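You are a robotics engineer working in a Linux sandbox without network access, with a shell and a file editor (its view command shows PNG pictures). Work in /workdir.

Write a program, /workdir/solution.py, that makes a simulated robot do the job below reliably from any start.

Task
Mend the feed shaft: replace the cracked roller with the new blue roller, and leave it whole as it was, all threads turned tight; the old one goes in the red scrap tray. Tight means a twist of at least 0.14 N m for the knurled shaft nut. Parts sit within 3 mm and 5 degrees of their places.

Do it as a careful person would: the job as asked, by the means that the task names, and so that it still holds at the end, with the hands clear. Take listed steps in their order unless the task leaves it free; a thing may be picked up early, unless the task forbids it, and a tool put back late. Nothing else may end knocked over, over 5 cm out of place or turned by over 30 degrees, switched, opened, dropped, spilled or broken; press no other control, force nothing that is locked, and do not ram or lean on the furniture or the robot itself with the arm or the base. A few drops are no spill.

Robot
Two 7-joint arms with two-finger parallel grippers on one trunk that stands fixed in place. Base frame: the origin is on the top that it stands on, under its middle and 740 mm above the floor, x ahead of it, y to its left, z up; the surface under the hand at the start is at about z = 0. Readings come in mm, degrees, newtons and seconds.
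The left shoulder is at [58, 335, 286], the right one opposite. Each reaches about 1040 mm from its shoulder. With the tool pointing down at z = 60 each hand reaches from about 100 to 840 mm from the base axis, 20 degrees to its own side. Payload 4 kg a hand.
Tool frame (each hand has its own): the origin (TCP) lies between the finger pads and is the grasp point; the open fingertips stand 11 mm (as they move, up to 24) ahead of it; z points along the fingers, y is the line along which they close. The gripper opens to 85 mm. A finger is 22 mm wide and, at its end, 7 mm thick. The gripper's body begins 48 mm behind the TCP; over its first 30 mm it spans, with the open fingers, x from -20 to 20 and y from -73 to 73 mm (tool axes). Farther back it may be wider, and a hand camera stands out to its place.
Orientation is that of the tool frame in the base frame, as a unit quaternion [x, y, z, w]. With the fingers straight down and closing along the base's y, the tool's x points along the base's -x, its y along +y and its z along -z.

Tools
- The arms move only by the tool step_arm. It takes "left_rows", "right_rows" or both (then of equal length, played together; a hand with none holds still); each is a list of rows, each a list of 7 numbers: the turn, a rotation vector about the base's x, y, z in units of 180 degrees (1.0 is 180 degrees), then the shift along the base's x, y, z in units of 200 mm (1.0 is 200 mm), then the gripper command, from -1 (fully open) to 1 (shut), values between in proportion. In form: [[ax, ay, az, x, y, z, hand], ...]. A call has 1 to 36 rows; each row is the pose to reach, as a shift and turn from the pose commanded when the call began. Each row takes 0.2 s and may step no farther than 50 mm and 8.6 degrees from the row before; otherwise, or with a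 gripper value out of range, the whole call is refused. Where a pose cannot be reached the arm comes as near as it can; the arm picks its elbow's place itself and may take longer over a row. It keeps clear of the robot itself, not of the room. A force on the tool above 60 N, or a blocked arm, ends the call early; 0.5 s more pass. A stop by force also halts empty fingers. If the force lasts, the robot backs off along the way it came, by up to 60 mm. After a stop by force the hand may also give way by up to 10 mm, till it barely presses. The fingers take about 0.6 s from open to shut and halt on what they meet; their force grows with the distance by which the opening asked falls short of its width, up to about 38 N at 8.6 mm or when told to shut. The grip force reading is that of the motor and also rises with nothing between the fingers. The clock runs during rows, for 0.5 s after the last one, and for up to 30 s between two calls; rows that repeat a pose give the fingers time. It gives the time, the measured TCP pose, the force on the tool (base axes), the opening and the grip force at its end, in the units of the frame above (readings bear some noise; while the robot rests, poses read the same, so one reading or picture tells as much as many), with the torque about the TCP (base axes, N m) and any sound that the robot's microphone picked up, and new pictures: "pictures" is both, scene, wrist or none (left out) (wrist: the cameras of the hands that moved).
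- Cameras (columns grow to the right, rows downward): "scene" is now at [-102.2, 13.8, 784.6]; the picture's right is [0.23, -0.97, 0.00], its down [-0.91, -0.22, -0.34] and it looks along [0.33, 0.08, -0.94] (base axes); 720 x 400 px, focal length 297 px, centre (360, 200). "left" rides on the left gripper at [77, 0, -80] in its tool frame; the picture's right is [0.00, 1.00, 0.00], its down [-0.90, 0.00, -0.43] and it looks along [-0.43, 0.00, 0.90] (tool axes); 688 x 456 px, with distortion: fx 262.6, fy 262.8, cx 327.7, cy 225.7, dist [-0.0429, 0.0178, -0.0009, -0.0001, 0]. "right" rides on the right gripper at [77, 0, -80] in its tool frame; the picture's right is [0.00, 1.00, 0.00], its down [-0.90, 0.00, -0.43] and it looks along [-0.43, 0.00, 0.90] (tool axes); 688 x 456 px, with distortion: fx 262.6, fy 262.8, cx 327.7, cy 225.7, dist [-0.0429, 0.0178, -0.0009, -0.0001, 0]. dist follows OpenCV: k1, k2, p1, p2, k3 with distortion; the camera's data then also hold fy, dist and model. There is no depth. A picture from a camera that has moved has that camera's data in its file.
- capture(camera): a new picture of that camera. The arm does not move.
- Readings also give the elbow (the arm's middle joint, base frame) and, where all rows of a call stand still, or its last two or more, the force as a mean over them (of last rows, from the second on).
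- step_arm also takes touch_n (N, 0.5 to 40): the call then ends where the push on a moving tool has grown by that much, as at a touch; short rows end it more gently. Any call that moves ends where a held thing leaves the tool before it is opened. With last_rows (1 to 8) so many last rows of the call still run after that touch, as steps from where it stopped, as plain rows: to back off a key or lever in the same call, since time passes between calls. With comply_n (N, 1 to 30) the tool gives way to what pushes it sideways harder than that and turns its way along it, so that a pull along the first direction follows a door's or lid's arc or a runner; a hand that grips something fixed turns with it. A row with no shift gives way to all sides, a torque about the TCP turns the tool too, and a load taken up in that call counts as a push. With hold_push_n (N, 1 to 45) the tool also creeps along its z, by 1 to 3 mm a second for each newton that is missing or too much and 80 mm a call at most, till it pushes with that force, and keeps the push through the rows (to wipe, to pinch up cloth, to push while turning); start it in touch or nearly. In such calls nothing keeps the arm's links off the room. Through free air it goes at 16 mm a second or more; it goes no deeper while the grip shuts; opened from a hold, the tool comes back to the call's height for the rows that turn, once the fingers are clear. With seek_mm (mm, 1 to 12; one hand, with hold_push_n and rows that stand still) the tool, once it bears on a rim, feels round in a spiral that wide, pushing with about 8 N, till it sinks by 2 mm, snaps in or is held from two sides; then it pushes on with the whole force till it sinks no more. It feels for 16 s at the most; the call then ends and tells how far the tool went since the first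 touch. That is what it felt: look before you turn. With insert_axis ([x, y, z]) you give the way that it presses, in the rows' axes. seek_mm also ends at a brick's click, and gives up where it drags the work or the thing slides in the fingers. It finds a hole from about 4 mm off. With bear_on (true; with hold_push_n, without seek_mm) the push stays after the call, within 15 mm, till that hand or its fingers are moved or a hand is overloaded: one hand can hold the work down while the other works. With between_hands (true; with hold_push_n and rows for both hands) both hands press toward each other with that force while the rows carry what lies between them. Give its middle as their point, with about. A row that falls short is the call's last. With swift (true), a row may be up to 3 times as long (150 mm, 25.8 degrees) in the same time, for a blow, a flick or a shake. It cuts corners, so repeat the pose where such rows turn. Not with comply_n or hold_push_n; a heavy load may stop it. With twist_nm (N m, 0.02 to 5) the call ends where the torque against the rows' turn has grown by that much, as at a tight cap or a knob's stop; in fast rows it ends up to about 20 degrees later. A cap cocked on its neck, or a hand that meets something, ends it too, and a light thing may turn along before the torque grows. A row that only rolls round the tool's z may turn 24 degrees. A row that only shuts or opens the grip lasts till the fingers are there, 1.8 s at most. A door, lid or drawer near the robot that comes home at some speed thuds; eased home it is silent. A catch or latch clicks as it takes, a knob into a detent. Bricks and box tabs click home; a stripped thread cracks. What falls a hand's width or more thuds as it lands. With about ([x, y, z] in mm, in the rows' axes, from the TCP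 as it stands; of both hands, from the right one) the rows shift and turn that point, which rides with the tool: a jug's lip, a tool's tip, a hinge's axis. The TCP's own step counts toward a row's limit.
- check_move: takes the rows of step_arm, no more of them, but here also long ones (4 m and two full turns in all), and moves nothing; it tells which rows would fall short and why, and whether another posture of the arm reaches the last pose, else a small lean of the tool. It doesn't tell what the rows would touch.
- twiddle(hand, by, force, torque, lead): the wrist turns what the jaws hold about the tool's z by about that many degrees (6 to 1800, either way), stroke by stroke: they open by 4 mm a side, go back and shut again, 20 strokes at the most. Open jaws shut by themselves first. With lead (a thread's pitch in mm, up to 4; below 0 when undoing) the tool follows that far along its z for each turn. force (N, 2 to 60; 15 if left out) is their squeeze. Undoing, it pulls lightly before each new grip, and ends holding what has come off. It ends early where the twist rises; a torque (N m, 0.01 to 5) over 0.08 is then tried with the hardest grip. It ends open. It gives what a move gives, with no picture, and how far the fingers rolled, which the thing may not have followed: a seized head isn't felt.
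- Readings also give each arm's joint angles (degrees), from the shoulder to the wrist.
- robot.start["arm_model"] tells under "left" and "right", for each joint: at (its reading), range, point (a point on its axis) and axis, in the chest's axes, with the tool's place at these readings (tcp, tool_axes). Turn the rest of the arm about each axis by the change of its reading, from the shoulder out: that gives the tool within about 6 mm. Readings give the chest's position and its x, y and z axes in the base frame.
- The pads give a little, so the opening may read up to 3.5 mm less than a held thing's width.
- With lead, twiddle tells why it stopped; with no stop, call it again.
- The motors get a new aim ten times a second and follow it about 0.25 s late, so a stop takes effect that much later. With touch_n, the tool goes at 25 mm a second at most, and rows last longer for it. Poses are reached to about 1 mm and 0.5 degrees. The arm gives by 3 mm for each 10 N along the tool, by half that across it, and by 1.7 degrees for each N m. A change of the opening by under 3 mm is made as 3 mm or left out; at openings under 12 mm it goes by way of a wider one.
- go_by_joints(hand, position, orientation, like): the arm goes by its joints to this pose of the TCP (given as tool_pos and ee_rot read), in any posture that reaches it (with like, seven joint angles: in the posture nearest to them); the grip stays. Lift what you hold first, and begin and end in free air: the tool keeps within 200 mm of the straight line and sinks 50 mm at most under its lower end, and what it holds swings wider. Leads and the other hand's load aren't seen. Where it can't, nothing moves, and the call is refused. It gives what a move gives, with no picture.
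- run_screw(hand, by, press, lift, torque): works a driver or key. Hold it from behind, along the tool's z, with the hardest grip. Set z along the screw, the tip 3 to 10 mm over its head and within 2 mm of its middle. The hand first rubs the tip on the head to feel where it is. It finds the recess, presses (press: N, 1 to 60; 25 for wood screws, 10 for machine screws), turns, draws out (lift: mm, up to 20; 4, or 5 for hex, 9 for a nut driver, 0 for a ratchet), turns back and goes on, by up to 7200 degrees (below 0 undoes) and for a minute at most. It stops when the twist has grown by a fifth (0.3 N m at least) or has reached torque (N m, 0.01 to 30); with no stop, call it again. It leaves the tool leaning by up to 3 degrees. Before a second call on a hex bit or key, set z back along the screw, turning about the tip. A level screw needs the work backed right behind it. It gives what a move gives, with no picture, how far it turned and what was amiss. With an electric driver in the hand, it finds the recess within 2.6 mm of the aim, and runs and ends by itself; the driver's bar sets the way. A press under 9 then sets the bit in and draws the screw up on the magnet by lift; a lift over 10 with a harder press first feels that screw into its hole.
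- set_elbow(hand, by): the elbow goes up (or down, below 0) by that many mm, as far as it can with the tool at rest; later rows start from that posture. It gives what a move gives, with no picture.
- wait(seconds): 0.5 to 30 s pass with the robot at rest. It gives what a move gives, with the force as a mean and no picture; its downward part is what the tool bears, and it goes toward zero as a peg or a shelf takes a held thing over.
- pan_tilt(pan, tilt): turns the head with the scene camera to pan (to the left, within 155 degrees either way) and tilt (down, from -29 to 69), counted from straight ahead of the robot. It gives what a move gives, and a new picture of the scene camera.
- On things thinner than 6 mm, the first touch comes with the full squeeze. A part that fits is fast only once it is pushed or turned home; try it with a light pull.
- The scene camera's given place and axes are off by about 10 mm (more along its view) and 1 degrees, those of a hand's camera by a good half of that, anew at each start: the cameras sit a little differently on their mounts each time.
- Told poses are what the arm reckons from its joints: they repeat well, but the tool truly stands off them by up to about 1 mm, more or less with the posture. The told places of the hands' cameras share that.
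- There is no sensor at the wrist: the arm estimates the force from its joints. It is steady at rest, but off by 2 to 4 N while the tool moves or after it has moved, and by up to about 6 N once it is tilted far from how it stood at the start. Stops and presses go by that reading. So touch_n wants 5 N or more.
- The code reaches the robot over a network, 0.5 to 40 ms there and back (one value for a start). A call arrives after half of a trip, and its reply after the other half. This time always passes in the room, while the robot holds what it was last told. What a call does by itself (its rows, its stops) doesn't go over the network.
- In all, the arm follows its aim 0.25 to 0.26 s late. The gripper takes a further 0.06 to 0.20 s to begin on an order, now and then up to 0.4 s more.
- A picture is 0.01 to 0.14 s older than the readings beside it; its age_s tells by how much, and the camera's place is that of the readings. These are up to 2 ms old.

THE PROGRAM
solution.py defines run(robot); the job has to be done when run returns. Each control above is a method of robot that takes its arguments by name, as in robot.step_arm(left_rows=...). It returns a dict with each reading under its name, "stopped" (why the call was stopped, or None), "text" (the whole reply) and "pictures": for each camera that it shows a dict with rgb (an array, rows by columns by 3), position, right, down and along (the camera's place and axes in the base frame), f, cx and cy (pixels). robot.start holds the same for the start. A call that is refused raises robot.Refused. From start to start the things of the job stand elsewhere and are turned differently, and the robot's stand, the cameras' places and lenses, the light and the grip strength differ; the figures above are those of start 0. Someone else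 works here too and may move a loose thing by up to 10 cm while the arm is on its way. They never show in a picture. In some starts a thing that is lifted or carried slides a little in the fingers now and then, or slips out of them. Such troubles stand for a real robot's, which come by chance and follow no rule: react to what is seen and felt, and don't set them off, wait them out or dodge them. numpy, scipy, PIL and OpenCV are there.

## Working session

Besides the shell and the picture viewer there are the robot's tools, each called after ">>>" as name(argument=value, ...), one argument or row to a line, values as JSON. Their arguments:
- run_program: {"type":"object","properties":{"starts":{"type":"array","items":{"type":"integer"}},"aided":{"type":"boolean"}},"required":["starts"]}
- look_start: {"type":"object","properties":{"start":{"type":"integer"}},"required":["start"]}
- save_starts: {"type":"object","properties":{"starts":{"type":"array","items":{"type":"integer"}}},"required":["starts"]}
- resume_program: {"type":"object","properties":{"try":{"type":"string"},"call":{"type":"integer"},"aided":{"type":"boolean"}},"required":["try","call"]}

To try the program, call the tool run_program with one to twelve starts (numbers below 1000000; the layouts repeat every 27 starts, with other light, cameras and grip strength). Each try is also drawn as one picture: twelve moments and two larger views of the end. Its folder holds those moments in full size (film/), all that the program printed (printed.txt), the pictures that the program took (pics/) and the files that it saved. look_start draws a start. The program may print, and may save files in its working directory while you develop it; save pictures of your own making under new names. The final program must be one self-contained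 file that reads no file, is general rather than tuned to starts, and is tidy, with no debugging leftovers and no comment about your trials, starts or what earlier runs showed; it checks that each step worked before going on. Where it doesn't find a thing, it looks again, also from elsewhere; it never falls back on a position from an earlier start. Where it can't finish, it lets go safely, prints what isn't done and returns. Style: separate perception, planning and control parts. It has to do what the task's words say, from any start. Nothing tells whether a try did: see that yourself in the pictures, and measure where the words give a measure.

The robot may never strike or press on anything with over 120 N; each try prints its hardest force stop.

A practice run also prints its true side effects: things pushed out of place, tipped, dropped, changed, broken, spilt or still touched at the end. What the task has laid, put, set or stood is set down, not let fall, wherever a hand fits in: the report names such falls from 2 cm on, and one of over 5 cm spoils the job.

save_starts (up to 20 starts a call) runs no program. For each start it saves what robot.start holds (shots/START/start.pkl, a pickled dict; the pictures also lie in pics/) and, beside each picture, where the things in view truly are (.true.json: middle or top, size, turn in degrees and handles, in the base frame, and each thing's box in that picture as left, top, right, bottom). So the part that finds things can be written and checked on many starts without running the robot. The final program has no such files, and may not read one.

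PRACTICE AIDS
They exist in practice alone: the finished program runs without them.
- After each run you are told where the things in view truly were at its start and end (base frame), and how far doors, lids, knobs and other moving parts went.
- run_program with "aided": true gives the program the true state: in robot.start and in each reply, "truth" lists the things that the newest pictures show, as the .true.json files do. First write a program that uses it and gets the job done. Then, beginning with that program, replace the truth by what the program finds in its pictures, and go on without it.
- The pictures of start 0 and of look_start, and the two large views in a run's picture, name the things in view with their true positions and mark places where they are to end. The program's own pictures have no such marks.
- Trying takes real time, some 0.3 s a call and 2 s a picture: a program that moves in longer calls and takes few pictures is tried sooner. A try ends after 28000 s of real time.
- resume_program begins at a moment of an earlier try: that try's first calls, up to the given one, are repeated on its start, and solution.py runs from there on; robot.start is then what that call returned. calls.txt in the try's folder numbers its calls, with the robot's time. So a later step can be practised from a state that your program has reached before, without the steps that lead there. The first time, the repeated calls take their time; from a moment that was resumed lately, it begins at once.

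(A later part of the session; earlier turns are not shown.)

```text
Done: the new roller is on the shaft, the nut is tight, and the cracked roller is in the tray.
end 384 601.7 real 1358

start 112: the program ran to its end; ended at 541 s after 356 calls; force stops 0; side effects: none; picture: runs/012_start112/film.png
truly, at the start (base frame, mm): drive gear middle [159.0, 143.0, 41.0], turned -85.0 degrees; blue roller middle [170.0, 232.0, 12.0], turned 154.0 degrees; blue roller middle [159.0, 143.0, 132.0], turned -85.0 degrees; belt pulley middle [159.0, 143.0, 164.0], turned -85.0 degrees; knurled shaft nut middle [159.0, 143.0, 177.0], turned -85.0 degrees; cracked roller middle [159.0, 143.0, 74.0], turned -85.0 degrees; feed scrap top [224.0, -142.0, 4.0], turned -85.0 degrees; leaflet middle [505.0, 61.0, 133.0], turned -85.0 degrees; red scrap tray middle [224.0, -142.0, 15.0], turned -85.0 degrees
truly, at the end (base frame, mm): drive gear middle [159.0, 144.0, 41.0], turned -85.0 degrees; blue roller middle [159.0, 144.0, 74.0], turned 153.0 degrees; blue roller middle [159.0, 143.0, 132.0], turned -85.0 degrees; belt pulley middle [160.0, 143.0, 164.0], turned -105.0 degrees; knurled shaft nut middle [159.0, 143.0, 177.0], turned -29.0 degrees; cracked roller middle [225.0, -143.0, 16.0], turned -85.0 degrees; feed scrap top [224.0, -142.0, 4.0], turned -85.0 degrees; leaflet middle [505.0, 61.0, 133.0], turned -85.0 degrees; red scrap tray middle [224.0, -142.0, 15.0], turned -85.0 degrees
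[225 329s] deliver DONE long spacer Rest(xy=array([160. , 143.4]), floor=86, lying=None, on_shaft=True)
[229 333s] begin right upper roller [ 57.9 144.8  12.8 -50.    0. ] stroke 0.0 q [  94.   25.    5.   86.   -2.   69. -139.]
   fit_held 0.0
[235 339s] grasp w 29.9 out 0.3 below 13.1 (12.8) ref 0.0
[239 343s] begin right upper roller [159.8 143.6 133.1 -50.    0. ] stroke 0.0 q [  83.   27.    8.   84.   -4.   70. -125.]
   fit_held -0.13333333333333336
[244 349s] meet_shaft 168.7
   wobble [159.7 143.5 166.4]
   release at [159.6 143.7 119.6] F [ 1.9 -2.4  0.5]
[249 361s] deliver DONE upper roller Rest(xy=array([160. , 143.4]), floor=120, lying=None, on_shaft=True)
[253 365s] begin right brass bush [168.3  30.7  10.6 -50.    0. ] stroke 0.0 q [  79.   13.    8.  104.   -2.   63. -121.]
   fit_held 0.0
[259 370s] grasp w 16.8 out 0.3 below 10.1 (10.6) ref 0.0
[263 375s] begin right brass bush [159.8 143.6 154.1 -50.    0. ] stroke 0.0 q [  82.   27.    7.   84.   -3.   70. -125.]
   fit_held 0.2666666666666667
[267 380s] meet_shaft 168.9
   wobble [160.1 143.4 166.7]
   release at [159.8 143.6 143.7] F [1.2 0.6 0.4]
[272 390s] deliver DONE brass bush Rest(xy=array([160. , 143.4]), floor=144, lying=None, on_shaft=True)
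[276 393s] begin right belt pulley [256.4  80.5   9.9 -50.    0. ] stroke 0.0 q [  70.   23.    8.   90.   -4.   68. -111.]
   fit_held -0.13333333333333333
[282 399s] grasp w 33.7 out 0.5 below 9.5 (9.9) ref -0.13333333333333333
[286 403s] begin right belt pulley [159.6 143.8 167.5 -50.    0. ] stroke 0.0 q [  82.   26.    7.   84.   -3.   70. -125.]
   fit_held 0.2666666666666667
[289 407s] meet_shaft 161.5
   release at [159.7 143.8 157.8] F [ 0.4 -1.7 -0.5]
[292 410s] deliver DONE belt pulley Rest(xy=array([160. , 143.4]), floor=158, lying=None, on_shaft=True)
[296 415s] begin right shaft nut [267.4 156.4  10.5  20.    0. ] stroke 0.0 q [ 62.  33.  -8.  72.   4.  75. -50.]
   fit_held 0.0
[302 421s] grasp w 27.5 out -0.3 below 10.0 (10.5) ref 0.0
[306 426s] begin right shaft nut [160.3 143.5 181.   20.    0. ] stroke 70.0 q [ 72.  27.  -9.  83.   4.  70. -62.]
   fit_held -0.13333333333333333
[310 430s] meet_shaft 178.3
[350 534s] tighten 0.27 az -2.5
[353 537s] tighten 0.33 az -2.5
   find_on_shaft 171
[354 537s] deliver DONE shaft nut Rest(xy=array([160. , 143.4]), floor=np.float64(171.0), lying=None, on_shaft=True)
Done: the new roller is on the shaft, the nut is tight, and the cracked roller is in the tray.
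end 356 540.7 real 1239

start 114: the program ran to its end; ended at 590 s after 398 calls; force stops 0; side effects: none; picture: runs/012_start114/film.png
truly, at the start (base frame, mm): drive gear middle [118.0, 84.0, 41.0], turned -86.0 degrees; blue roller middle [172.0, -26.0, 12.0], turned 26.0 degrees; blue roller middle [118.0, 84.0, 132.0], turned -86.0 degrees; belt pulley middle [118.0, 84.0, 164.0], turned -86.0 degrees; knurled shaft nut middle [118.0, 84.0, 177.0], turned -86.0 degrees; cracked roller middle [118.0, 84.0, 74.0], turned -86.0 degrees; feed scrap top [178.0, -202.0, 4.0], turned -86.0 degrees; leaflet middle [427.0, 78.0, 133.0], turned -93.0 degrees
truly, at the end (base frame, mm): drive gear middle [119.0, 85.0, 41.0], turned -86.0 degrees; blue roller middle [118.0, 85.0, 74.0], turned 25.0 degrees; long spacer middle [119.0, 84.0, 103.0], turned -86.0 degrees; blue roller middle [119.0, 84.0, 132.0], turned -96.0 degrees; belt pulley middle [119.0, 85.0, 164.0], turned -106.0 degrees; knurled shaft nut middle [118.0, 84.0, 177.0], turned -5.0 degrees; cracked roller middle [176.0, -202.0, 16.0], turned -71.0 degrees; feed scrap top [178.0, -202.0, 4.0], turned -86.0 degrees; leaflet middle [427.0, 78.0, 133.0], turned -93.0 degrees; red scrap tray middle [178.0, -202.0, 15.0], turned -86.0 degrees
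18.7,  85.1]), floor=86, lying=None, on_shaft=True)
[254 362s] begin left upper roller [241.9 194.   16.1 -50.   20. ] stroke 0.0 q [ -90.  -20. -113.  111.   -9.   80.   32.]
   fit_held 0.0
[260 368s] grasp w 29.0 out -0.9 below 16.0 (16.1) ref 0.0
[264 373s] begin left upper roller [119.2  84.4 136.  -50.   20. ] stroke 0.0 q [ -67.  -22. -116.  108.  -19.   84.    9.]
   fit_held -0.13333333333333333
[271 381s] meet_shaft 169.0
   wobble [117.9  85.8 166.3]
   release at [117.7  85.8 119.9] F [-1.8  0.2  2.2]
[278 394s] deliver DONE upper roller Rest(xy=array([118.7,  85.1]), floor=120, lying=None, on_shaft=True)
[285 404s] begin left brass bush [  65.1 -103.4   10.6  -50.     0. ] stroke 0.0 q [ -53.  -33. -115.   92.  -31.   76.   -7.]
   fit_held 0.0
[291 410s] grasp w 17.5 out -0.3 below 10.9 (10.6) ref 0.0
[295 415s] begin left brass bush [118.9  84.8 154.9 -50.    0. ] stroke 0.0 q [ -57.    3. -131.  121.    2.   61.  -24.]
   fit_held -0.2666666666666667
[299 420s] meet_shaft 168.6
   wobble [118.2  85.2 166.1]
   release at [118.2  85.2 143.7] F [-1.6  1.6  0.7]
[304 429s] deliver DONE brass bush Rest(xy=array([118.7,  85.1]), floor=144, lying=None, on_shaft=True)
[308 433s] begin left belt pulley [215.9 116.4  13.2 -50.   20. ] stroke 0.0 q [ -90.  -22. -124.  104.  -13.   83.   20.]
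   fit_held -0.13333333333333333
[314 439s] grasp w 33.9 out 0.0 below 13.3 (13.2) ref -0.13333333333333333
[318 443s] begin left belt pulley [118.6  85.1 171.3 -50.   20. ] stroke 0.0 q [ -73.  -18. -126.  108.  -16.   82.    3.]
   fit_held -0.13333333333333333
[323 453s] seek 4 True -> [117.4  86.6 157.6]
[323 453s] meet_shaft 157.6
   release at [117.5  86.5 157.6] F [-3.1  0.8  1.4]
[325 456s] deliver DONE belt pulley Rest(xy=array([118.7,  85.1]), floor=158, lying=None, on_shaft=True)
[329 459s] begin left shaft nut [250.8  43.6  10.5 -50.    0. ] stroke 0.0 q [ -80.  -16. -121.  108.  -15.   65.   15.]
   fit_held 0.0
[336 465s] grasp w 27.3 out -0.0 below 10.2 (10.5) ref 0.0
[340 470s] begin left shaft nut [118.7  85.  181.2 -50.    0. ] stroke 70.0 q [ -47.    4. -122.  121.    4.   61.  -27.]
   fit_held 0.0
[344 474s] meet_shaft 178.7
[388 581s] tighten 0.46 az -12.5
[395 587s] tighten 0.47 az -12.5
   find_on_shaft 171
[396 587s] deliver DONE shaft nut Rest(xy=array([118.7,  85.1]), floor=np.float64(171.0), lying=None, on_shaft=True)
Done: the new roller is on the shaft, the nut is tight, and the cracked roller is in the tray.
end 398 589.6 real 1328

start 115: the program ran to its end; ended at 402 s after 281 calls; force stops 0; side effects: vr feed bush is still touched; picture: runs/012_start115/film.png
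truly, at the start (base frame, mm): drive gear middle [143.0, 171.0, 41.0], turned -89.0 degrees; short spacer middle [143.0, 171.0, 54.0], turned -89.0 degrees; blue roller middle [261.0, 171.0, 12.0], turned -4.0 degrees; blue roller middle [143.0, 171.0, 132.0], turned -89.0 degrees; belt pulley middle [143.0, 171.0, 164.0], turned -89.0 degrees; knurled shaft nut middle [143.0, 171.0, 177.0], turned -89.0 degrees; cracked roller middle [143.0, 171.0, 74.0], turned -89.0 degrees; feed scrap top [191.0, -117.0, 4.0], turned -89.0 degrees; leaflet middle [454.0, 162.0, 133.0], turned -92.0 degrees
truly, at the end (base frame, mm): drive gear middle [143.0, 172.0, 41.0], turned -89.0 degrees; short spacer middle [143.0, 172.0, 54.0], turned -89.0 degrees; blue roller middle [143.0, 172.0, 74.0], turned -3.0 degrees; blue roller middle [143.0, 171.0, 132.0], turned -89.0 degrees; brass bush middle [65.0, -12.0, 15.0], turned -69.0 degrees; belt pulley middle [43.0, 172.0, 6.0], turned -28.0 degrees; knurled shaft nut middle [211.0, 71.0, 6.0], turned -13.0 degrees; cracked roller middle [192.0, -116.0, 16.0], turned -88.0 degrees; feed scrap top [191.0, -117.0, 4.0], turned -89.0 degrees; red scrap tray middle [191.0, -117.0, 15.0], turned -89.0 degrees; leaflet middle [454.0, 162.0, 133.0], turned -92.0 degrees
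roller Rest(xy=array([142.9, 171.3]), floor=62, lying=None, on_shaft=True)
[209 311s] begin right long spacer [233.3 343.2  19.5 -70.   30. ] stroke 0.0 q [  59.   41.  -15.   68.  -13.   50. -132.]
   fit_held 0.0
[215 317s] grasp w 15.6 out -0.5 below 19.4 (19.5) ref 0.0
[219 321s] begin right long spacer [143.1 170.8 105.4 -70.   30. ] stroke 0.0 q [  51.   18.  -22.  108.  -21.   34. -125.]
   fit_held -0.2666666666666667
[223 326s] meet_shaft 168.4
   release at [143.3 171.7  86. ] F [1.4 1.4 0.7]
[227 336s] deliver DONE long spacer Rest(xy=array([142.9, 171.3]), floor=86, lying=None, on_shaft=True)
[231 340s] begin right upper roller [272.6  27.9  12.8 -60.    0. ] stroke 0.0 q [  52.   18.   -9.   96.    3.   65. -122.]
   fit_held 0.0
[237 346s] grasp w 29.9 out 0.1 below 12.2 (12.8) ref 0.0
[241 351s] begin right upper roller [142.9 171.3 132.2 -60.    0. ] stroke 0.0 q [  74.   30.  -11.   78.    6.   72. -146.]
   fit_held 0.0
[245 356s] meet_shaft 168.8
   wobble [143.  171.2 166.8]
   release at [143.8 171.3 120. ] F [ 1.3 -0.6  2.2]
[250 368s] deliver DONE upper roller Rest(xy=array([142.9, 171.3]), floor=120, lying=None, on_shaft=True)
[254 372s] begin right brass bush [136.7  54.2  10.6 -10.    0. ] stroke 0.0 q [ 62.  16. -21. 101.   6.  64. -95.]
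[256 374s] relocate brass bush Rest(xy=array([113.4,  31.9]), floor=np.float64(0.0), lying=None, on_shaft=False)
Trying again: the brass bush is not where it was.
[260 378s] begin right brass bush [113.4  31.9  13.9 -10.   20. ] stroke 0.0 q [ 36.  20. -25. 100. -11.  68. -65.]
[262 380s] relocate brass bush Rest(xy=array([ 65.8, -11.5]), floor=np.float64(0.0), lying=None, on_shaft=False)
Trying again: the brass bush is not where it was.
[266 389s] begin right brass bush [ 65.8 -11.5  16.  180.  -45. ] stroke 0.0 q [  5.  51. -68.  92.   4.  82. 108.]
   fit_held -1.7333333333333334
[272 395s] grasp w 16.7 out 5.5 below 16.2 (16.0) ref -1.7333333333333334
Trying again: the right arm fell short.
Trying again: the right arm fell short.
Trying again: the right arm fell short.
Trying again: the right arm fell short.
Trying again: the right arm fell short.
Trying again: the right arm fell short.
Trying again: the right arm fell short.
Trying again: the right arm fell short.
The hand could not be cleared: the right arm fell short.
Not finished: the brass bush could not be brought to the shaft.
Left to do: brass bush to the shaft, belt pulley to the shaft, shaft nut to the shaft.
end 281 402.1 real 904

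start 116: the program ran to its end; ended at 564 s after 372 calls; force stops 0; side effects: none; picture: runs/012_start116/film.png
truly, at the start (base frame, mm): drive gear middle [68.0, 152.0, 41.0], turned -92.0 degrees; blue roller middle [105.0, -15.0, 12.0], turned 24.0 degrees; blue roller middle [68.0, 152.0, 132.0], turned -92.0 degrees; belt pulley middle [68.0, 152.0, 164.0], turned -92.0 degrees; knurled shaft nut middle [68.0, 152.0, 177.0], turned -92.0 degrees; cracked roller middle [68.0, 152.0, 74.0], turned -92.0 degrees; feed scrap top [100.0, -139.0, 4.0], turned -92.0 degrees; leaflet middle [359.0, 31.0, 133.0], turned -110.0 degrees
truly, at the end (base frame, mm): drive gear middle [68.0, 152.0, 41.0], turned -92.0 degrees; blue roller middle [68.0, 152.0, 74.0], turned 24.0 degrees; blue roller middle [68.0, 152.0, 132.0], turned 28.0 degrees; belt pulley middle [68.0, 152.0, 164.0], turned -71.0 degrees; knurled shaft nut middle [68.0, 152.0, 177.0], turned 14.0 degrees; cracked roller middle [101.0, -136.0, 16.0], turned -52.0 degrees; feed scrap top [100.0, -139.0, 4.0], turned -92.0 degrees; leaflet middle [359.0, 31.0, 133.0], turned -110.0 degrees; red scrap tray middle [100.0, -139.0, 15.0], turned -92.0 degrees
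. -22.  68. -75.]
   fit_held 0.2666666666666667
[231 335s] meet_shaft 162.0
   release at [ 68.7 151.7  85.7] F [ 1.  -0.6  2.8]
[234 344s] deliver DONE long spacer Rest(xy=array([ 68.6, 151.7]), floor=86, lying=None, on_shaft=True)
[239 353s] begin right upper roller [-24.4 220.6  12.8 180.    0. ] stroke 0.0 q [ 74.  47. -55.  65.  37.  85.  58.]
   fit_held 0.0
[246 360s] grasp w 30.0 out -0.3 below 13.1 (12.8) ref 0.0
[250 364s] begin right upper roller [ 68.3 151.7 133.1 180.    0. ] stroke 0.0 q [ 56.  39. -60.  82.  34.  78.  63.]
   fit_held 0.0
[253 368s] meet_shaft 161.4
   release at [ 67.9 152.1 119.8] F [-0.2  0.8  2.9]
[256 374s] deliver DONE upper roller Rest(xy=array([ 68.6, 151.7]), floor=120, lying=None, on_shaft=True)
[260 378s] begin right brass bush [216.  214.2  10.6 180.    0. ] stroke 0.0 q [ 51.  48. -55.  62.  37.  86.  83.]
   fit_held 0.0
[266 384s] grasp w 17.6 out 0.5 below 10.5 (10.6) ref 0.0
[270 389s] begin right brass bush [ 69.1 151.7 154.5 180.    0. ] stroke 0.0 q [ 56.  38. -58.  82.  32.  77.  64.]
   fit_held -0.13333333333333333
[276 395s] meet_shaft 168.7
   wobble [ 68.3 151.4 166. ]
   release at [ 68.6 151.4 143.9] F [-1.6 -0.5  1.9]
[281 406s] deliver DONE brass bush Rest(xy=array([ 68.6, 151.7]), floor=144, lying=None, on_shaft=True)
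[285 410s] begin right belt pulley [166.4  80.1   9.9 110.    0. ] stroke 0.0 q [ 46.  25. -42.  94.  18.  68.  18.]
   fit_held 0.0
[293 418s] grasp w 33.6 out -1.1 below 10.6 (9.9) ref 0.0
[297 422s] begin right belt pulley [ 67.9 152.5 168.6 130.    0. ] stroke 0.0 q [ 62.  34. -46.  82.  24.  74.  20.]
   fit_held 0.4
[300 426s] meet_shaft 162.1
   release at [ 68.5 152.4 157.2] F [-1.6  0.2  2.4]
[303 430s] deliver DONE belt pulley Rest(xy=array([ 68.6, 151.7]), floor=158, lying=None, on_shaft=True)
[307 436s] begin right shaft nut [169.4 155.   10.5   0.    0. ] stroke 0.0 q [ 70.  29. -12.  80.   6.  71. -82.]
   fit_held 0.0
[313 442s] grasp w 27.1 out -0.3 below 10.8 (10.5) ref 0.0
[317 446s] begin right shaft nut [ 68.9 151.7 181.8   0.    0. ] stroke 60.0 q [ 80.  27. -13.  84.   6.  70. -94.]
   fit_held -0.13333333333333333
[321 451s] meet_shaft 178.5
[365 558s] tighten 0.35 az -2.5
[369 562s] tighten 0.49 az -5.0
   find_on_shaft 171
[370 562s] deliver DONE shaft nut Rest(xy=array([ 68.6, 151.7]), floor=np.float64(171.0), lying=None, on_shaft=True)
Done: the new roller is on the shaft, the nut is tight, and the cracked roller is in the tray.
end 372 564.1 real 1302

start 117: the program ran to its end; ended at 543 s after 368 calls; force stops 0; side effects: none; picture: runs/012_start117/film.png
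truly, at the start (base frame, mm): drive gear middle [145.0, 95.0, 41.0], turned -90.0 degrees; blue roller middle [196.0, 165.0, 12.0], turned 51.0 degrees; long spacer middle [145.0, 95.0, 103.0], turned -90.0 degrees; blue roller middle [145.0, 95.0, 132.0], turned -90.0 degrees; belt pulley middle [145.0, 95.0, 164.0], turned -90.0 degrees; knurled shaft nut middle [145.0, 95.0, 177.0], turned -90.0 degrees; cracked roller middle [145.0, 95.0, 74.0], turned -90.0 degrees; feed scrap top [184.0, -195.0, 4.0], turned -90.0 degrees; leaflet middle [466.0, 80.0, 133.0], turned -98.0 degrees
truly, at the end (base frame, mm): drive gear middle [145.0, 95.0, 41.0], turned -89.0 degrees; blue roller middle [146.0, 95.0, 74.0], turned 51.0 degrees; long spacer middle [146.0, 95.0, 103.0], turned 175.0 degrees; blue roller middle [145.0, 96.0, 132.0], turned -91.0 degrees; belt pulley middle [145.0, 96.0, 164.0], turned -90.0 degrees; knurled shaft nut middle [145.0, 95.0, 177.0], turned -86.0 degrees; cracked roller middle [183.0, -192.0, 16.0], turned -90.0 degrees; feed scrap top [184.0, -195.0, 4.0], turned -90.0 degrees; leaflet middle [466.0, 80.0, 133.0], turned -98.0 degrees; red scrap tray middle [184.0, -195.0, 15.0], turned -90.0 degrees
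 meet_shaft 168.7
   wobble [142.5  94.7 166.7]
   release at [142.6  95.   85.9] F [0.8 0.  1.1]
[231 339s] deliver DONE long spacer Rest(xy=array([144.5,  95.5]), floor=86, lying=None, on_shaft=True)
[235 343s] begin right upper roller [266.5 -12.1  12.8  20.    0. ] stroke 0.0 q [ 57.  14.   0. 103.  -0.  64. -37.]
   fit_held 0.0
[243 351s] grasp w 29.4 out 0.5 below 12.6 (12.8) ref 0.0
[247 356s] begin right upper roller [144.   95.3 132.6  20.    0. ] stroke 0.0 q [ 76.  20.  -4.  93.   2.  66. -60.]
   fit_held 0.2666666666666667
[250 359s] meet_shaft 161.7
   release at [144.4  95.4 119.2] F [ 0.7 -0.6  1.3]
[253 366s] deliver DONE upper roller Rest(xy=array([144.5,  95.5]), floor=120, lying=None, on_shaft=True)
[257 369s] begin right brass bush [ 56.6 182.9  10.6  20.    0. ] stroke 0.0 q [ 86.  31.  -6.  77.   3.  73. -73.]
   fit_held 0.0
[263 375s] grasp w 16.7 out -0.4 below 10.8 (10.6) ref 0.0
[267 379s] begin right brass bush [144.9  95.6 154.8  20.    0. ] stroke 0.0 q [ 75.  20.  -6.  93.   2.  66. -61.]
   fit_held -0.13333333333333333
[271 384s] meet_shaft 162.1
   release at [144.7  95.3 143.8] F [ 0.6 -0.2  1.4]
[274 389s] deliver DONE brass bush Rest(xy=array([144.5,  95.5]), floor=144, lying=None, on_shaft=True)
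[278 392s] begin right belt pulley [296.2 123.9   9.9  20.    0. ] stroke 0.0 q [ 60.  30.  -4.  77.   2.  73. -44.]
   fit_held -0.13333333333333333
[285 399s] grasp w 33.2 out -0.3 below 9.4 (9.9) ref -0.13333333333333333
[289 403s] begin right belt pulley [144.8  95.6 167.4  20.    0. ] stroke 0.0 q [ 74.  21.  -7.  93.   3.  67. -61.]
   fit_held -0.13333333333333333
[293 408s] meet_shaft 161.9
   release at [144.2  95.7 157.5] F [0.3 0.4 0. ]
[296 412s] deliver DONE belt pulley Rest(xy=array([144.5,  95.5]), floor=158, lying=None, on_shaft=True)
[300 415s] begin right shaft nut [251.2  64.   10.5  20.    0. ] stroke 0.0 q [ 60.  21.  -5.  92.   2.  67. -46.]
   fit_held 0.0
[306 421s] grasp w 27.3 out 0.4 below 9.7 (10.5) ref 0.0
[310 426s] begin right shaft nut [144.2  95.4 180.7  20.    0. ] stroke 70.0 q [ 72.  21.  -9.  93.   3.  66. -62.]
   fit_held -0.13333333333333333
[314 429s] meet_shaft 178.6
[358 535s] tighten 0.33 az -12.5
[365 541s] tighten 0.34 az -12.5
   find_on_shaft 171
[366 541s] deliver DONE shaft nut Rest(xy=array([144.5,  95.5]), floor=np.float64(171.0), lying=None, on_shaft=True)
Done: the new roller is on the shaft, the nut is tight, and the cracked roller is in the tray.
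end 368 543.1 real 1240

start 118: the program ran to its end; ended at 355 s after 264 calls; force stops 0; side effects: none; picture: runs/012_start118/film.png
truly, at the start (base frame, mm): drive gear middle [170.0, 152.0, 41.0], turned -92.0 degrees; blue roller middle [116.0, 27.0, 12.0], turned 159.0 degrees; long spacer middle [170.0, 152.0, 103.0], turned -92.0 degrees; blue roller middle [170.0, 152.0, 132.0], turned -92.0 degrees; belt pulley middle [170.0, 152.0, 164.0], turned -92.0 degrees; knurled shaft nut middle [170.0, 152.0, 177.0], turned -92.0 degrees; cracked roller middle [170.0, 152.0, 74.0], turned -92.0 degrees; feed scrap top [201.0, -139.0, 4.0], turned -92.0 degrees; leaflet middle [486.0, 61.0, 133.0], turned -101.0 degrees
truly, at the end (base frame, mm): drive gear middle [170.0, 152.0, 41.0], turned -92.0 degrees; blue roller middle [116.0, 27.0, 12.0], turned 159.0 degrees; long spacer middle [304.0, 6.0, 17.0], turned -98.0 degrees; blue roller middle [66.0, 146.0, 12.0], turned -94.0 degrees; brass bush middle [305.0, 96.0, 7.0], turned -87.0 degrees; belt pulley middle [244.0, 52.0, 6.0], turned -93.0 degrees; knurled shaft nut middle [268.0, 205.0, 6.0], turned -18.0 degrees; cracked roller middle [183.0, -1.0, 12.0], turned -51.0 degrees; feed scrap top [201.0, -139.0, 4.0], turned -92.0 degrees; red scrap tray middle [201.0, -139.0, 15.0], turned -92.0 degrees; leaflet middle [486.0, 61.0, 133.0], turned -101.0 degrees
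begin right cracked roller [165.  151.4  78.3   0.   30. ] stroke 0.0 q [ 48.  40. -25.  72. -12.  82. -66.]
[192 279s] grasp w 30.0 out 0.0 below 16.3 (16.3) ref None
[197 288s] begin right cracked roller [ 204.2 -110.3   20.3    0.    30. ] stroke 0.0 q [ 17.  18. -23. 108. -12.  79. -36.]
Trying again: the tray has been moved.
[202 292s] begin right cracked roller [ 216.4 -126.2   20.3   90.    30. ] stroke 0.0 q [ 36.  25. -42. 104.  21.  89.   4.]
Trying again: the tray has been moved.
[207 296s] begin right cracked roller [ 200.5 -136.9   20.3   -0.    30. ] stroke 0.0 q [ 14.  16. -22. 111. -12.  79. -32.]
[210 298s] relocate new roller Rest(xy=array([92.7, 92.4]), floor=np.float64(0.0), lying=np.float64(39.0), on_shaft=False)
Trying again: the tray has been moved.
[214 304s] begin right cracked roller [ 177.1 -140.1   20.3   90.    30. ] stroke 0.0 q [ 38.  22. -45. 108.  18.  87.  -0.]
Trying again: the tray has been moved.
[219 308s] begin right cracked roller [ 196.8 -137.7   20.3   -0.    30. ] stroke 0.0 q [ 15.  15. -22. 111. -12.  79. -32.]
Trying again: the tray has been moved.
[226 316s] begin right cracked roller [ 235.1 -140.    20.3   90.    30. ] stroke 0.0 q [ 32.  24. -43. 104.  23.  88.   7.]
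Trying again: the tray has been moved.
[231 320s] begin right cracked roller [ 201.1 -138.3   20.3    0.    30. ] stroke 0.0 q [ 14.  16. -22. 111. -12.  79. -32.]
Trying again: the tray has been moved.
[238 328s] begin right cracked roller [ 188.8 -137.5   20.3   80.    30. ] stroke 0.0 q [ 35.  23. -41. 106.  16.  88.  -3.]
Trying again: the tray has been moved.
[243 332s] begin right cracked roller [ 202.1 -138.9   20.3    0.    30. ] stroke 0.0 q [ 15.  16. -22. 111. -12.  79. -32.]
Trying again: the tray has been moved.
[250 339s] begin right cracked roller [ 177.8 -138.1   20.3   90.    30. ] stroke 0.0 q [ 37.  22. -45. 108.  18.  88.  -0.]
Trying again: the tray has been moved.
[255 343s] begin right cracked roller [178.3  -4.6  16.3  40.   30. ] stroke 0.0 q [ 41.  34. -32.  85.   2.  91. -33.]
[256 343s] relocate new roller Rest(xy=array([ 67.2, 128.7]), floor=np.float64(0.0), lying=None, on_shaft=False)
   release at [178.7  -4.4  -0.3] F [ 1.6 -0.5  1.8]
Not finished: the cracked roller could not be brought to the tray.
Left to do: cracked roller to the tray, new roller to the shaft, long spacer to the shaft, upper roller to the shaft, brass bush to the shaft, belt pulley to the shaft, shaft nut to the shaft.
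end 264 354.5 real 806

start 119: the program ran to its end; ended at 458 s after 348 calls; force stops 0; side effects: none; picture: runs/012_start119/film.png
truly, at the start (base frame, mm): drive gear middle [184.0, 103.0, 41.0], turned -96.0 degrees; blue roller middle [49.0, -90.0, 12.0], turned -126.0 degrees; long spacer middle [184.0, 103.0, 103.0], turned -96.0 degrees; blue roller middle [184.0, 103.0, 132.0], turned -96.0 degrees; belt pulley middle [184.0, 103.0, 164.0], turned -96.0 degrees; knurled shaft nut middle [184.0, 103.0, 177.0], turned -96.0 degrees; cracked roller middle [184.0, 103.0, 74.0], turned -96.0 degrees; feed scrap top [207.0, -55.0, 4.0], turned -35.0 degrees; leaflet middle [490.0, -59.0, 133.0], turned -110.0 degrees; red scrap tray middle [207.0, -55.0, 15.0], turned -35.0 degrees
truly, at the end (base frame, mm): drive gear middle [184.0, 103.0, 41.0], turned -92.0 degrees; short spacer middle [184.0, 102.0, 54.0], turned -92.0 degrees; blue roller middle [242.0, 143.0, 12.0], turned -128.0 degrees; long spacer middle [281.0, 268.0, 17.0], turned 151.0 degrees; blue roller middle [256.0, 195.0, 12.0], turned -96.0 degrees; brass bush middle [317.0, 190.0, 7.0], turned -95.0 degrees; belt pulley middle [295.0, 102.0, 6.0], turned -96.0 degrees; knurled shaft nut middle [304.0, 26.0, 6.0], turned -13.0 degrees; cracked roller middle [200.0, -58.0, 16.0], turned -101.0 degrees; feed scrap top [207.0, -55.0, 4.0], turned -35.0 degrees; leaflet middle [490.0, -59.0, 133.0], turned -110.0 degrees; red scrap tray middle [207.0, -55.0, 15.0], turned -35.0 degrees
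2.7  15.  153.   30. ] stroke 0.0 q [-80.   1.  44. 128. -15.  79. -22.]
[265 370s] relocate long spacer None
Trying again: the long spacer is not where it was.
[269 375s] search long spacer Rest(xy=array([309.4, 342.5]), floor=np.float64(0.0), lying=np.float64(84.0), on_shaft=False)
[272 379s] begin left long spacer [309.8 346.1  15.   84.   30. ] stroke 0.0 q [-63.  12. -34. 117. -19.  72. -46.]
[274 381s] relocate long spacer None
Trying again: the long spacer is not where it was.
[278 386s] search long spacer Rest(xy=array([368.8, 130.8]), floor=np.float64(0.0), lying=None, on_shaft=False)
[281 389s] begin left long spacer [368.8 130.8  19.5  50.   30. ] stroke 0.0 q [-24.  31. -51.  99.  -6.  69. -72.]
[283 390s] relocate brass bush Rest(xy=array([329. , 195.5]), floor=np.float64(0.0), lying=None, on_shaft=False)
   fit_held 1.6
[289 396s] grasp w 15.6 out -4.9 below 19.2 (19.5) ref 1.6
[293 402s] begin left long spacer [189.8 102.6 105.2  -0.   30. ] stroke 0.0 q [ -8.  30. -66. 108.   2.  76. -59.]
   fit_held 8.533333333333333
Trying again: the long spacer has slid in the fingers.
[298 405s] begin left long spacer [376.5 144.4  19.2  50.   30. ] stroke 0.0 q [-26.  31. -52.  98.  -5.  70. -71.]
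[299 405s] relocate brass bush Rest(xy=array([315.5, 183.9]), floor=np.float64(0.0), lying=None, on_shaft=False)
   release at [373.6 140.6   0.2] F [0.9 0.  2.7]
[310 418s] begin left long spacer [381.1 149.2  19.5  50.   30. ] stroke 0.0 q [-26.  31. -50.  98.  -6.  71. -69.]
[315 423s] relocate brass bush Rest(xy=array([343.7, 204. ]), floor=np.float64(0.0), lying=np.float64(117.0), on_shaft=False)
   fit_held 2.2666666666666666
[318 426s] grasp w 15.6 out -8.4 below 19.2 (19.5) ref 2.2666666666666666
[322 431s] begin left long spacer [193.3 102.6 105.2   0.   30. ] stroke 0.0 q [ -8.  30. -64. 108.   2.  76. -58.]
   fit_held 8.0
Trying again: the long spacer has slid in the fingers.
[327 434s] begin left long spacer [301.8 267.5  19.2   0.   30. ] stroke 0.0 q [-32.  34. -62. 101.  14.  89. -36.]
   release at [293.4 267.7   0.3] F [ 0.2 -1.1  0.9]
[339 446s] begin left long spacer [304.5 267.8  19.5  -0.   30. ] stroke 0.0 q [-32.  34. -61. 101.  14.  89. -36.]
Trying again: the jaws shut at 0 mm, which is not the long spacer.
Not finished: the long spacer could not be brought to the shaft.
Left to do: long spacer to the shaft, upper roller to the shaft, brass bush to the shaft, belt pulley to the shaft, shaft nut to the shaft.
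end 348 458.1 real 1015

start 120: the program ran to its end; ended at 311 s after 230 calls; force stops 0; side effects: vr feed worn is still touched; picture: runs/012_start120/film.png
truly, at the start (base frame, mm): drive gear middle [148.0, 121.0, 41.0], turned -87.0 degrees; blue roller middle [36.0, -89.0, 12.0], turned -78.0 degrees; blue roller middle [148.0, 121.0, 132.0], turned -87.0 degrees; belt pulley middle [148.0, 121.0, 164.0], turned -87.0 degrees; knurled shaft nut middle [148.0, 121.0, 177.0], turned -87.0 degrees; cracked roller middle [148.0, 121.0, 74.0], turned -87.0 degrees; feed scrap top [202.0, -167.0, 4.0], turned -87.0 degrees; leaflet middle [430.0, 117.0, 133.0], turned -78.0 degrees; red scrap tray middle [202.0, -167.0, 15.0], turned -87.0 degrees
truly, at the end (base frame, mm): drive gear middle [148.0, 120.0, 41.0], turned -84.0 degrees; short spacer middle [148.0, 120.0, 54.0], turned -84.0 degrees; blue roller middle [36.0, -89.0, 12.0], turned -78.0 degrees; long spacer middle [153.0, 7.0, 17.0], turned -74.0 degrees; blue roller middle [275.0, -18.0, 12.0], turned -84.0 degrees; brass bush middle [242.0, 41.0, 7.0], turned -81.0 degrees; belt pulley middle [253.0, 131.0, 6.0], turned -105.0 degrees; knurled shaft nut middle [199.0, -21.0, 6.0], turned 0.0 degrees; cracked roller middle [200.0, -35.0, 224.0], turned -24.0 degrees; feed scrap top [202.0, -167.0, 4.0], turned -87.0 degrees; red scrap tray middle [202.0, -167.0, 15.0], turned -87.0 degrees; leaflet middle [430.0, 117.0, 133.0], turned -78.0 degrees
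er DONE long spacer Rest(xy=array([148.6,  16.8]), floor=0.0, lying=None, on_shaft=False)
[162 249s] begin left cracked roller [147.4 120.1  78.3 -30.   30. ] stroke 0.0 q [ 42.  16. -13. 109.  -8.  83. -22.]
[165 254s] grasp w 29.6 out 0.0 below 16.3 (16.3) ref None
[170 265s] begin left cracked roller [ 215.2 -165.8   20.3   90.    30. ] stroke 0.0 q [  73.   15.   11.  110.  -31.   32. -130.]
Trying again: the tray has been moved.
[175 269s] begin left cracked roller [ 199.4 -152.7   20.3   10.    30. ] stroke 0.0 q [ 53.  37.  -7.  74. -24.  82. -62.]
[176 269s] relocate new roller Rest(xy=array([ 57. , -88.5]), floor=np.float64(0.0), lying=None, on_shaft=False)
Trying again: the tray has been moved.
[183 276s] begin left cracked roller [ 213.8 -163.1   20.3    0.    30. ] stroke 0.0 q [ 53.  43.  -8.  63. -20.  90. -57.]
Trying again: the tray has been moved.
[190 283s] begin left cracked roller [ 174.9 -149.    20.3   90.    30. ] stroke 0.0 q [  81.   11.   14.  116.  -30.   28. -135.]
Trying again: the tray has been moved.
[195 288s] begin left cracked roller [ 200.4 -151.9   20.3    0.    30. ] stroke 0.0 q [ 53.  41. -10.  68. -20.  88. -58.]
Trying again: the tray has been moved.
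[200 289s] begin left cracked roller [ 214.5 -165.1   20.3    0.    30. ] stroke 0.0 q [ 53.  43.  -9.  63. -19.  90. -58.]
Trying again: the tray has been moved.
[207 297s] begin left cracked roller [ 176.3 -146.7   20.3   90.    30. ] stroke 0.0 q [  80.   11.   12.  116.  -28.   28. -137.]
Trying again: the tray has been moved.
[212 301s] begin left cracked roller [ 201.  -153.6   20.3    0.    30. ] stroke 0.0 q [ 53.  41.  -9.  67. -20.  88. -57.]
Trying again: the tray has been moved.
[217 303s] begin left cracked roller [ 215.2 -165.4   20.3    0.    30. ] stroke 0.0 q [ 53.  43.  -9.  63. -20.  90. -58.]
Trying again: the tray has been moved.
[224 308s] begin left cracked roller [ 186.1 -157.8   20.3   -0.    30. ] stroke 0.0 q [ 54.  40. -10.  69. -20.  86. -59.]
Trying again: the tray has been moved.
[229 311s] begin left cracked roller [200.1 -35.7  16.3  30.   30. ] stroke 0.0 q [ 42.  19.  -5. 104. -30.  68. -62.]
The hand could not be cleared: the spot for the part is not bare.
Not finished: the cracked roller could not be brought to the tray.
Left to do: cracked roller to the tray, new roller to the shaft, long spacer to the shaft, upper roller to the shaft, brass bush to the shaft, belt pulley to the shaft, shaft nut to the shaft.
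end 230 310.7 real 726

start 127: the program ran to its end; ended at 569 s after 375 calls; force stops 0; side effects: none; picture: runs/012_start127/film.png
truly, at the start (base frame, mm): drive gear middle [116.0, -133.0, 41.0], turned -48.0 degrees; short spacer middle [116.0, -133.0, 54.0], turned -48.0 degrees; blue roller middle [151.0, -244.0, 12.0], turned -21.0 degrees; long spacer middle [116.0, -133.0, 103.0], turned -48.0 degrees; blue roller middle [116.0, -133.0, 132.0], turned -48.0 degrees; belt pulley middle [116.0, -133.0, 164.0], turned -48.0 degrees; knurled shaft nut middle [116.0, -133.0, 177.0], turned -48.0 degrees; cracked roller middle [116.0, -133.0, 74.0], turned -48.0 degrees; feed scrap top [247.0, -374.0, 4.0], turned -63.0 degrees; leaflet middle [353.0, -50.0, 133.0], turned -55.0 degrees
truly, at the end (base frame, mm): drive gear middle [116.0, -133.0, 41.0], turned -48.0 degrees; blue roller middle [116.0, -133.0, 74.0], turned -20.0 degrees; long spacer middle [116.0, -133.0, 103.0], turned -57.0 degrees; blue roller middle [116.0, -133.0, 132.0], turned -49.0 degrees; belt pulley middle [115.0, -133.0, 164.0], turned -68.0 degrees; knurled shaft nut middle [116.0, -133.0, 177.0], turned 14.0 degrees; cracked roller middle [247.0, -372.0, 16.0], turned -47.0 degrees; feed scrap top [247.0, -374.0, 4.0], turned -63.0 degrees; leaflet middle [353.0, -50.0, 133.0], turned -55.0 degrees; red scrap tray middle [247.0, -374.0, 15.0], turned -63.0 degrees
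ver DONE long spacer Rest(xy=array([ 116.1, -133. ]), floor=86, lying=None, on_shaft=True)
[231 343s] begin left upper roller [187.6 -85.8  12.8 -10.    0. ] stroke 0.0 q [ 88.  20.  22.  94.  -8.  66. -54.]
   fit_held -0.13333333333333333
[237 349s] grasp w 29.5 out -0.7 below 12.5 (12.8) ref -0.13333333333333333
[241 354s] begin left upper roller [ 116.8 -133.1  132.5  -10.     0. ] stroke 0.0 q [ 96.  25.  20.  88.  -9.  69. -64.]
   fit_held -0.13333333333333333
[247 361s] meet_shaft 168.7
   wobble [ 115.4 -132.8  165.9]
   release at [ 115.2 -132.7  119.8] F [-0.3 -0.5  1.6]
[253 374s] deliver DONE upper roller Rest(xy=array([ 116.1, -133. ]), floor=120, lying=None, on_shaft=True)
[257 377s] begin left brass bush [138.6 -30.5  10.6 -10.    0. ] stroke 0.0 q [ 92.  12.  18. 106.  -4.  63. -63.]
   fit_held 0.0
[265 385s] grasp w 16.9 out 1.2 below 11.5 (10.6) ref 0.0
[269 389s] begin left brass bush [ 114.9 -132.8  155.5  -10.     0. ] stroke 0.0 q [ 95.  25.  18.  87.  -8.  69. -66.]
   fit_held 0.2666666666666667
[273 394s] meet_shaft 162.9
   release at [ 115.4 -132.9  143.3] F [-0.7 -0.1 -0.8]
[276 399s] deliver DONE brass bush Rest(xy=array([ 116.1, -133. ]), floor=144, lying=None, on_shaft=True)
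[281 407s] begin left belt pulley [  33.8 -182.9    9.9 -150.     0. ] stroke 0.0 q [ 84.  32. -16.  77.   9.  73.  50.]
   fit_held 0.0
[288 414s] grasp w 33.5 out -0.4 below 10.3 (9.9) ref 0.0
[292 419s] begin left belt pulley [ 115.7 -133.2  168.3 -150.     0. ] stroke 0.0 q [ 72.  25. -16.  87.   8.  69.  60.]
   fit_held 0.0
[297 425s] meet_shaft 168.8
   wobble [ 116.  -132.9  166.9]
   release at [ 116.2 -132.6  157.7] F [ 0.4 -0.4  0.1]
[302 434s] deliver DONE belt pulley Rest(xy=array([ 116.1, -133. ]), floor=158, lying=None, on_shaft=True)
[306 437s] begin left shaft nut [ 246.9 -195.    10.5 -150.     0. ] stroke 0.0 q [ 62.  38. -17.  66.  11.  78.  73.]
   fit_held -0.13333333333333333
[312 444s] grasp w 27.4 out -0.9 below 11.3 (10.5) ref -0.13333333333333333
[316 449s] begin left shaft nut [ 115.3 -133.4  182.3 -150.     0. ] stroke 70.0 q [ 71.  26. -18.  86.   8.  69.  60.]
   fit_held 0.0
[320 453s] meet_shaft 178.3
[365 560s] tighten 0.49 az -15.0
[372 566s] tighten 0.39 az -12.5
   find_on_shaft 171
[373 566s] deliver DONE shaft nut Rest(xy=array([ 116.1, -133. ]), floor=np.float64(171.0), lying=None, on_shaft=True)
Done: the new roller is on the shaft, the nut is tight, and the cracked roller is in the tray.
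end 375 568.5 real 1283
```

```bash
cd /workdir && for s in 109 118 119 120; do echo "== $s"; grep -v fit_held runs/012_start$s/printed.txt | head -24 | cut -c1-330; done
```

```text
== 109
[3 4s] survey shaft [192.2 186.7  84.7] tray [ 209.7 -115.9   85.7] leaf [475.9  81.  -80.9] table [306.7 146.7 264.7] spare None hand right
[25 31s] calibrate [-0.18, -15.6, -3.92, -4.04, 0.06, 0.11] [169.6 185.8] views 5
[25 31s] measure_shaft shaft [169.6 185.8  87.3] tray [ 177.1 -109.8   87. ] leaf [453.3  80.1 -80.9] table [284.1 145.8 264.7] spare Rest(xy=array([254.1,  78.8]), floor=np.float64(0.0), lying=None, on_shaft=False) hand right
[28 36s] begin right shaft nut [169.6 185.8 181.5  20.    0. ] stroke 70.0 q [ 98.  35.  36.  74. -20.  77. -42.]
[66 133s] grasp w 26.9 out 0.0 below 10.5 (10.5) ref None
[70 136s] begin right shaft nut [ 72.2 135.4  10.5  90.    0. ] stroke 0.0 q [ 59.  32. -48.  86.  24.  73. -20.]
   release at [ 72.  135.8  -0.1] F [ 1.2 -0.9 -1. ]
[78 145s] deliver DONE shaft nut Rest(xy=array([ 72.5, 142.7]), floor=0.0, lying=None, on_shaft=False)
[82 149s] begin right belt pulley [169.6 185.8 167.9  90.    0. ] stroke 0.0 q [ 55.  39. -44.  73.  27.  78.  -8.]
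[85 154s] grasp w 33.5 out 0.0 below 9.9 (9.9) ref None
[90 159s] begin right belt pulley [141.3  68.7   9.9  40.    0. ] stroke 0.0 q [ 52.  21. -36.  97.  14.  66. -52.]
   release at [141.5  68.4   0.6] F [1.4 0.2 0. ]
[98 168s] deliver DONE belt pulley Rest(xy=array([146.5,  72.9]), floor=0.0, lying=None, on_shaft=False)
[102 173s] begin right brass bush [169.6 185.8 154.6  40.    0. ] stroke 0.0 q [ 60.  36. -33.  73.  20.  76. -52.]
[105 176s] grasp w 17.9 out 0.0 below 10.6 (10.6) ref None
[110 182s] begin right brass bush [262.6 238.2  10.6  50.    0. ] stroke 0.0 q [ 58.  48. -33.  52.  24.  86. -33.]
   release at [262.7 238.4   0.7] F [0.4 2.  0.4]
[118 192s] deliver DONE brass bush Rest(xy=array([267.2, 243.6]), floor=0.0, lying=None, on_shaft=False)
[122 195s] begin right upper roller [169.6 185.8 132.8  50.    0. ] stroke 0.0 q [ 60.  37. -34.  73.  20.  77. -43.]
[125 200s] grasp w 30.0 out 0.0 below 12.8 (12.8) ref None
[130 206s] begin right upper roller [271.9 177.   12.8  50.    0. ] stroke 0.0 q [ 51.  39. -33.  67.  21.  79. -32.]
   release at [271.7 177.1  -0.1] F [0.  0.4 0.6]
[138 216s] deliver DONE upper roller Rest(xy=array([277. , 182.9]), floor=0.0, lying=None, on_shaft=False)
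[142 221s] begin right long spacer [169.6 185.8 105.5   0.   30. ] stroke 0.0 q [ 48.  46. -31.  63.  -7.  85. -72.]
== 118
[3 4s] survey shaft [164.9 128.5  87.3] tray [ 195.6 -154.3   88.3] leaf [481.2  47.  -99.2] table [286.7 120.  -91.3] spare None hand right
Trying again: the right camera could not be measured on the shaft nut.
[45 51s] calibrate [3.0, -1.94, 23.03, -0.23, 0.21, -0.02] [165.  151.4] views 5
[45 51s] measure_shaft shaft [165.  151.4  86. ] tray [ 195.7 -131.4   88.3] leaf [481.2  69.9 -99.2] table [286.7 142.9 -91.3] spare Rest(xy=array([114.4,  34.4]), floor=np.float64(0.0), lying=None, on_shaft=False) hand right
[48 54s] begin right shaft nut [165.  151.4 181.5  90.    0. ] stroke 70.0 q [83. 28.  8. 82. -4. 71. 16.]
[87 156s] grasp w 28.0 out 0.0 below 10.5 (10.5) ref None
[91 159s] begin right shaft nut [273.1 203.3  10.5 160.    0. ] stroke 0.0 q [ 45.  50. -59.  60.  41.  89.  67.]
   release at [272.9 203.4   0.8] F [ 1.4 -0.4  3.1]
[99 168s] deliver DONE shaft nut Rest(xy=array([269.8, 200.8]), floor=0.0, lying=None, on_shaft=False)
[103 172s] begin right belt pulley [165.  151.4 167.9 160.    0. ] stroke 0.0 q [ 44.  42. -63.  80.  37.  80.  53.]
[106 176s] grasp w 33.2 out 0.0 below 9.9 (9.9) ref None
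[111 181s] begin right belt pulley [239.7  54.    9.9 160.    0. ] stroke 0.0 q [ 22.  36. -70.  94.  34.  75.  62.]
   release at [239.6  54.2   0.5] F [ 1.4 -0.9  0.8]
[119 190s] relocate shaft nut None
[119 190s] deliver DONE belt pulley Rest(xy=array([235.9,  55.6]), floor=0.0, lying=None, on_shaft=False)
[123 194s] begin right brass bush [165.  151.4 154.6 160.    0. ] stroke 0.0 q [ 45.  41. -62.  80.  36.  80.  53.]
[126 198s] grasp w 16.4 out 0.0 below 10.6 (10.6) ref None
[131 203s] begin right brass bush [273.1 203.3  10.6 160.    0. ] stroke 0.0 q [ 45.  50. -59.  60.  41.  88.  67.]
Trying again: the spot for the part is not bare.
[136 205s] begin right brass bush [300.7  97.6  10.6 160.    0. ] stroke 0.0 q [ 27.  42. -64.  81.  38.  80.  69.]
   release at [300.5  97.3   0.7] F [ 2.6 -0.4 -0.1]
[144 214s] deliver DONE brass bush Rest(xy=array([303.5,  95.9]), floor=0.0, lying=None, on_shaft=False)
[148 218s] begin right upper roller [165.  151.4 132.8 160.    0. ] stroke 0.0 q [ 45.  41. -62.  80.  36.  80.  54.]
[151 223s] grasp w 29.2 out 0.0 below 12.8 (12.8) ref None
== 119
[3 4s] survey shaft [195.   98.6  83.3] tray [215.6 -59.7 147.7] leaf [ 501.3  -58.  -108.9] table [320.   96.7 265.3] spare None hand left
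[23 21s] calibrate [2.26, -18.88, -11.09, -4.0, -0.01, 0.29] [184.8 102.6] views 5
[23 21s] measure_shaft shaft [184.8 102.6  69.3] tray [219.4 -66.7 145. ] leaf [ 491.2  -54.  -108.9] table [309.9 100.6 265.3] spare Rest(xy=array([ 43.6, -77.9]), floor=np.float64(0.0), lying=None, on_shaft=False) hand left
[26 24s] begin left shaft nut [184.8 102.6 181.5 -70.    0. ] stroke 70.0 q [ 47.  -2. -13. 121.  -0.  61.  10.]
[65 124s] grasp w 27.1 out 0.0 below 10.5 (10.5) ref None
[69 127s] begin left shaft nut [303.8  25.9  10.5   0.    0. ] stroke 0.0 q [ 15.  22. -50. 100.  18.  66. -70.]
   release at [303.9  26.    0.6] F [-0.8 -0.1  2.5]
[77 136s] deliver DONE shaft nut Rest(xy=array([309.9,  26.4]), floor=0.0, lying=None, on_shaft=False)
[81 140s] begin left belt pulley [184.8 102.6 171.2   0.   20. ] stroke 0.0 q [ -4.  16. -58. 112.  -3.  71. -54.]
[84 144s] grasp w 33.6 out 0.0 below 13.2 (13.2) ref None
[89 148s] begin left belt pulley [294.9 101.9  13.2   0.   20. ] stroke 0.0 q [ -3.  28. -52.  98.   7.  78. -51.]
   release at [294.8 101.7   0.4] F [ 0.3 -0.5  2.6]
[97 157s] deliver DONE belt pulley Rest(xy=array([302.7, 101.9]), floor=0.0, lying=None, on_shaft=False)
[101 161s] begin left brass bush [184.8 102.6 157.9 -10.   20. ] stroke 0.0 q [  0.  19. -59. 110.   1.  73. -50.]
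[104 165s] grasp w 17.9 out 0.0 below 13.9 (13.9) ref None
[109 170s] begin left brass bush [317.2 190.3  13.9 -10.   20. ] stroke 0.0 q [-14.  26. -53. 100.  11.  82. -32.]
   release at [317.3 190.5  -0.3] F [ 0.  -0.4  0.4]
[117 180s] deliver DONE brass bush Rest(xy=array([325.6, 189.4]), floor=0.0, lying=None, on_shaft=False)
[121 184s] begin left upper roller [184.8 102.6 136.1 -20.   20. ] stroke 0.0 q [  3.  21. -60. 109.   5.  75. -45.]
[124 189s] grasp w 28.8 out 0.0 below 16.1 (16.1) ref None
[129 195s] begin left upper roller [257.4 195.2  16.1 -20.   20. ] stroke 0.0 q [-16.  19. -58. 109.   9.  79. -26.]
[130 195s] relocate brass bush Rest(xy=array([310.6, 190.4]), floor=np.float64(0.0), lying=None, on_shaft=False)
   release at [257.3 195.   -0.2] F [-0.5  0.2  2.4]
[137 204s] deliver DONE upper roller Rest(xy=array([265.6, 192.3]), floor=0.0, lying=None, on_shaft=False)
== 120
[3 4s] survey shaft [113.4 127.5 -88.7] tray [ 161.5 -160.    92.3] leaf [393.6 122.2 -79.2] table [233.3 140.  -87.3] spare None hand left
[23 21s] calibrate [-3.93, 35.82, -4.89, 8.23, 1.47, -0.17] [147.4 120.1] views 5
[23 21s] measure_shaft shaft [147.4 120.1 -87. ] tray [ 181.5 -155.4   94.3] leaf [427.6 114.8 -79.2] table [267.4 132.6 -87.3] spare Rest(xy=array([  34.1, -120.6]), floor=np.float64(0.0), lying=None, on_shaft=False) hand left
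[26 24s] begin left shaft nut [147.4 120.1 181.5 -90.    0. ] stroke 70.0 q [ 35.  -7. -28. 124.  -4.  62.  29.]
[64 138s] grasp w 27.6 out 0.0 below 10.5 (10.5) ref None
[68 140s] begin left shaft nut [199.4 -20.7  10.5 -20.    0. ] stroke 0.0 q [ 57.  14. -14. 103.   3.  63. -52.]
   release at [199.6 -20.8   0.6] F [1.  0.8 0.9]
[76 149s] deliver DONE shaft nut Rest(xy=array([188.5, -14.1]), floor=0.0, lying=None, on_shaft=False)
[80 153s] begin left belt pulley [147.4 120.1 171.2 -40.   20. ] stroke 0.0 q [ 45.   9. -15. 113.  -5.  77. -19.]
[83 158s] grasp w 32.9 out 0.0 below 13.2 (13.2) ref None
[88 162s] begin left belt pulley [252.4 131.9  13.2 -60.   20. ] stroke 0.0 q [ 38.  16. -14. 104.   6.  80.   5.]
   release at [252.4 131.9   0.2] F [ 0.3 -0.7  1. ]
[96 171s] deliver DONE belt pulley Rest(xy=array([247.7, 143. ]), floor=0.0, lying=None, on_shaft=False)
[100 175s] begin left brass bush [147.4 120.1 157.9 -60.   20. ] stroke 0.0 q [ 48.  11. -20. 112.   1.  78.  -8.]
[103 178s] grasp w 16.7 out 0.0 below 13.9 (13.9) ref None
[110 185s] begin left brass bush [241.6  41.3  13.9 -60.   20. ] stroke 0.0 q [ 46.  25. -17.  92.   6.  85.  -5.]
[111 185s] relocate shaft nut Rest(xy=array([203.9, -32.9]), floor=np.float64(0.0), lying=None, on_shaft=False)
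[111 185s] relocate belt pulley Rest(xy=array([259.8, 119.5]), floor=np.float64(0.0), lying=None, on_shaft=False)
   release at [241.4  41.1   0.1] F [1.4 1.7 0.3]
[118 194s] relocate shaft nut Rest(xy=array([188.5, -10.5]), floor=np.float64(0.0), lying=None, on_shaft=False)
[118 194s] deliver DONE brass bush Rest(xy=array([237. ,  52.2]), floor=0.0, lying=None, on_shaft=False)
[122 199s] begin left upper roller [147.4 120.1 136.1 -60.   20. ] stroke 0.0 q [ 48.  11. -19. 112.   1.  78.  -8.]
[125 203s] grasp w 29.6 out 0.0 below 16.1 (16.1) ref None
[130 210s] begin left upper roller [274.3 -17.2  16.1 -60.   20. ] stroke 0.0 q [ 49.  33. -16.  77.   8.  91.  -6.]
```

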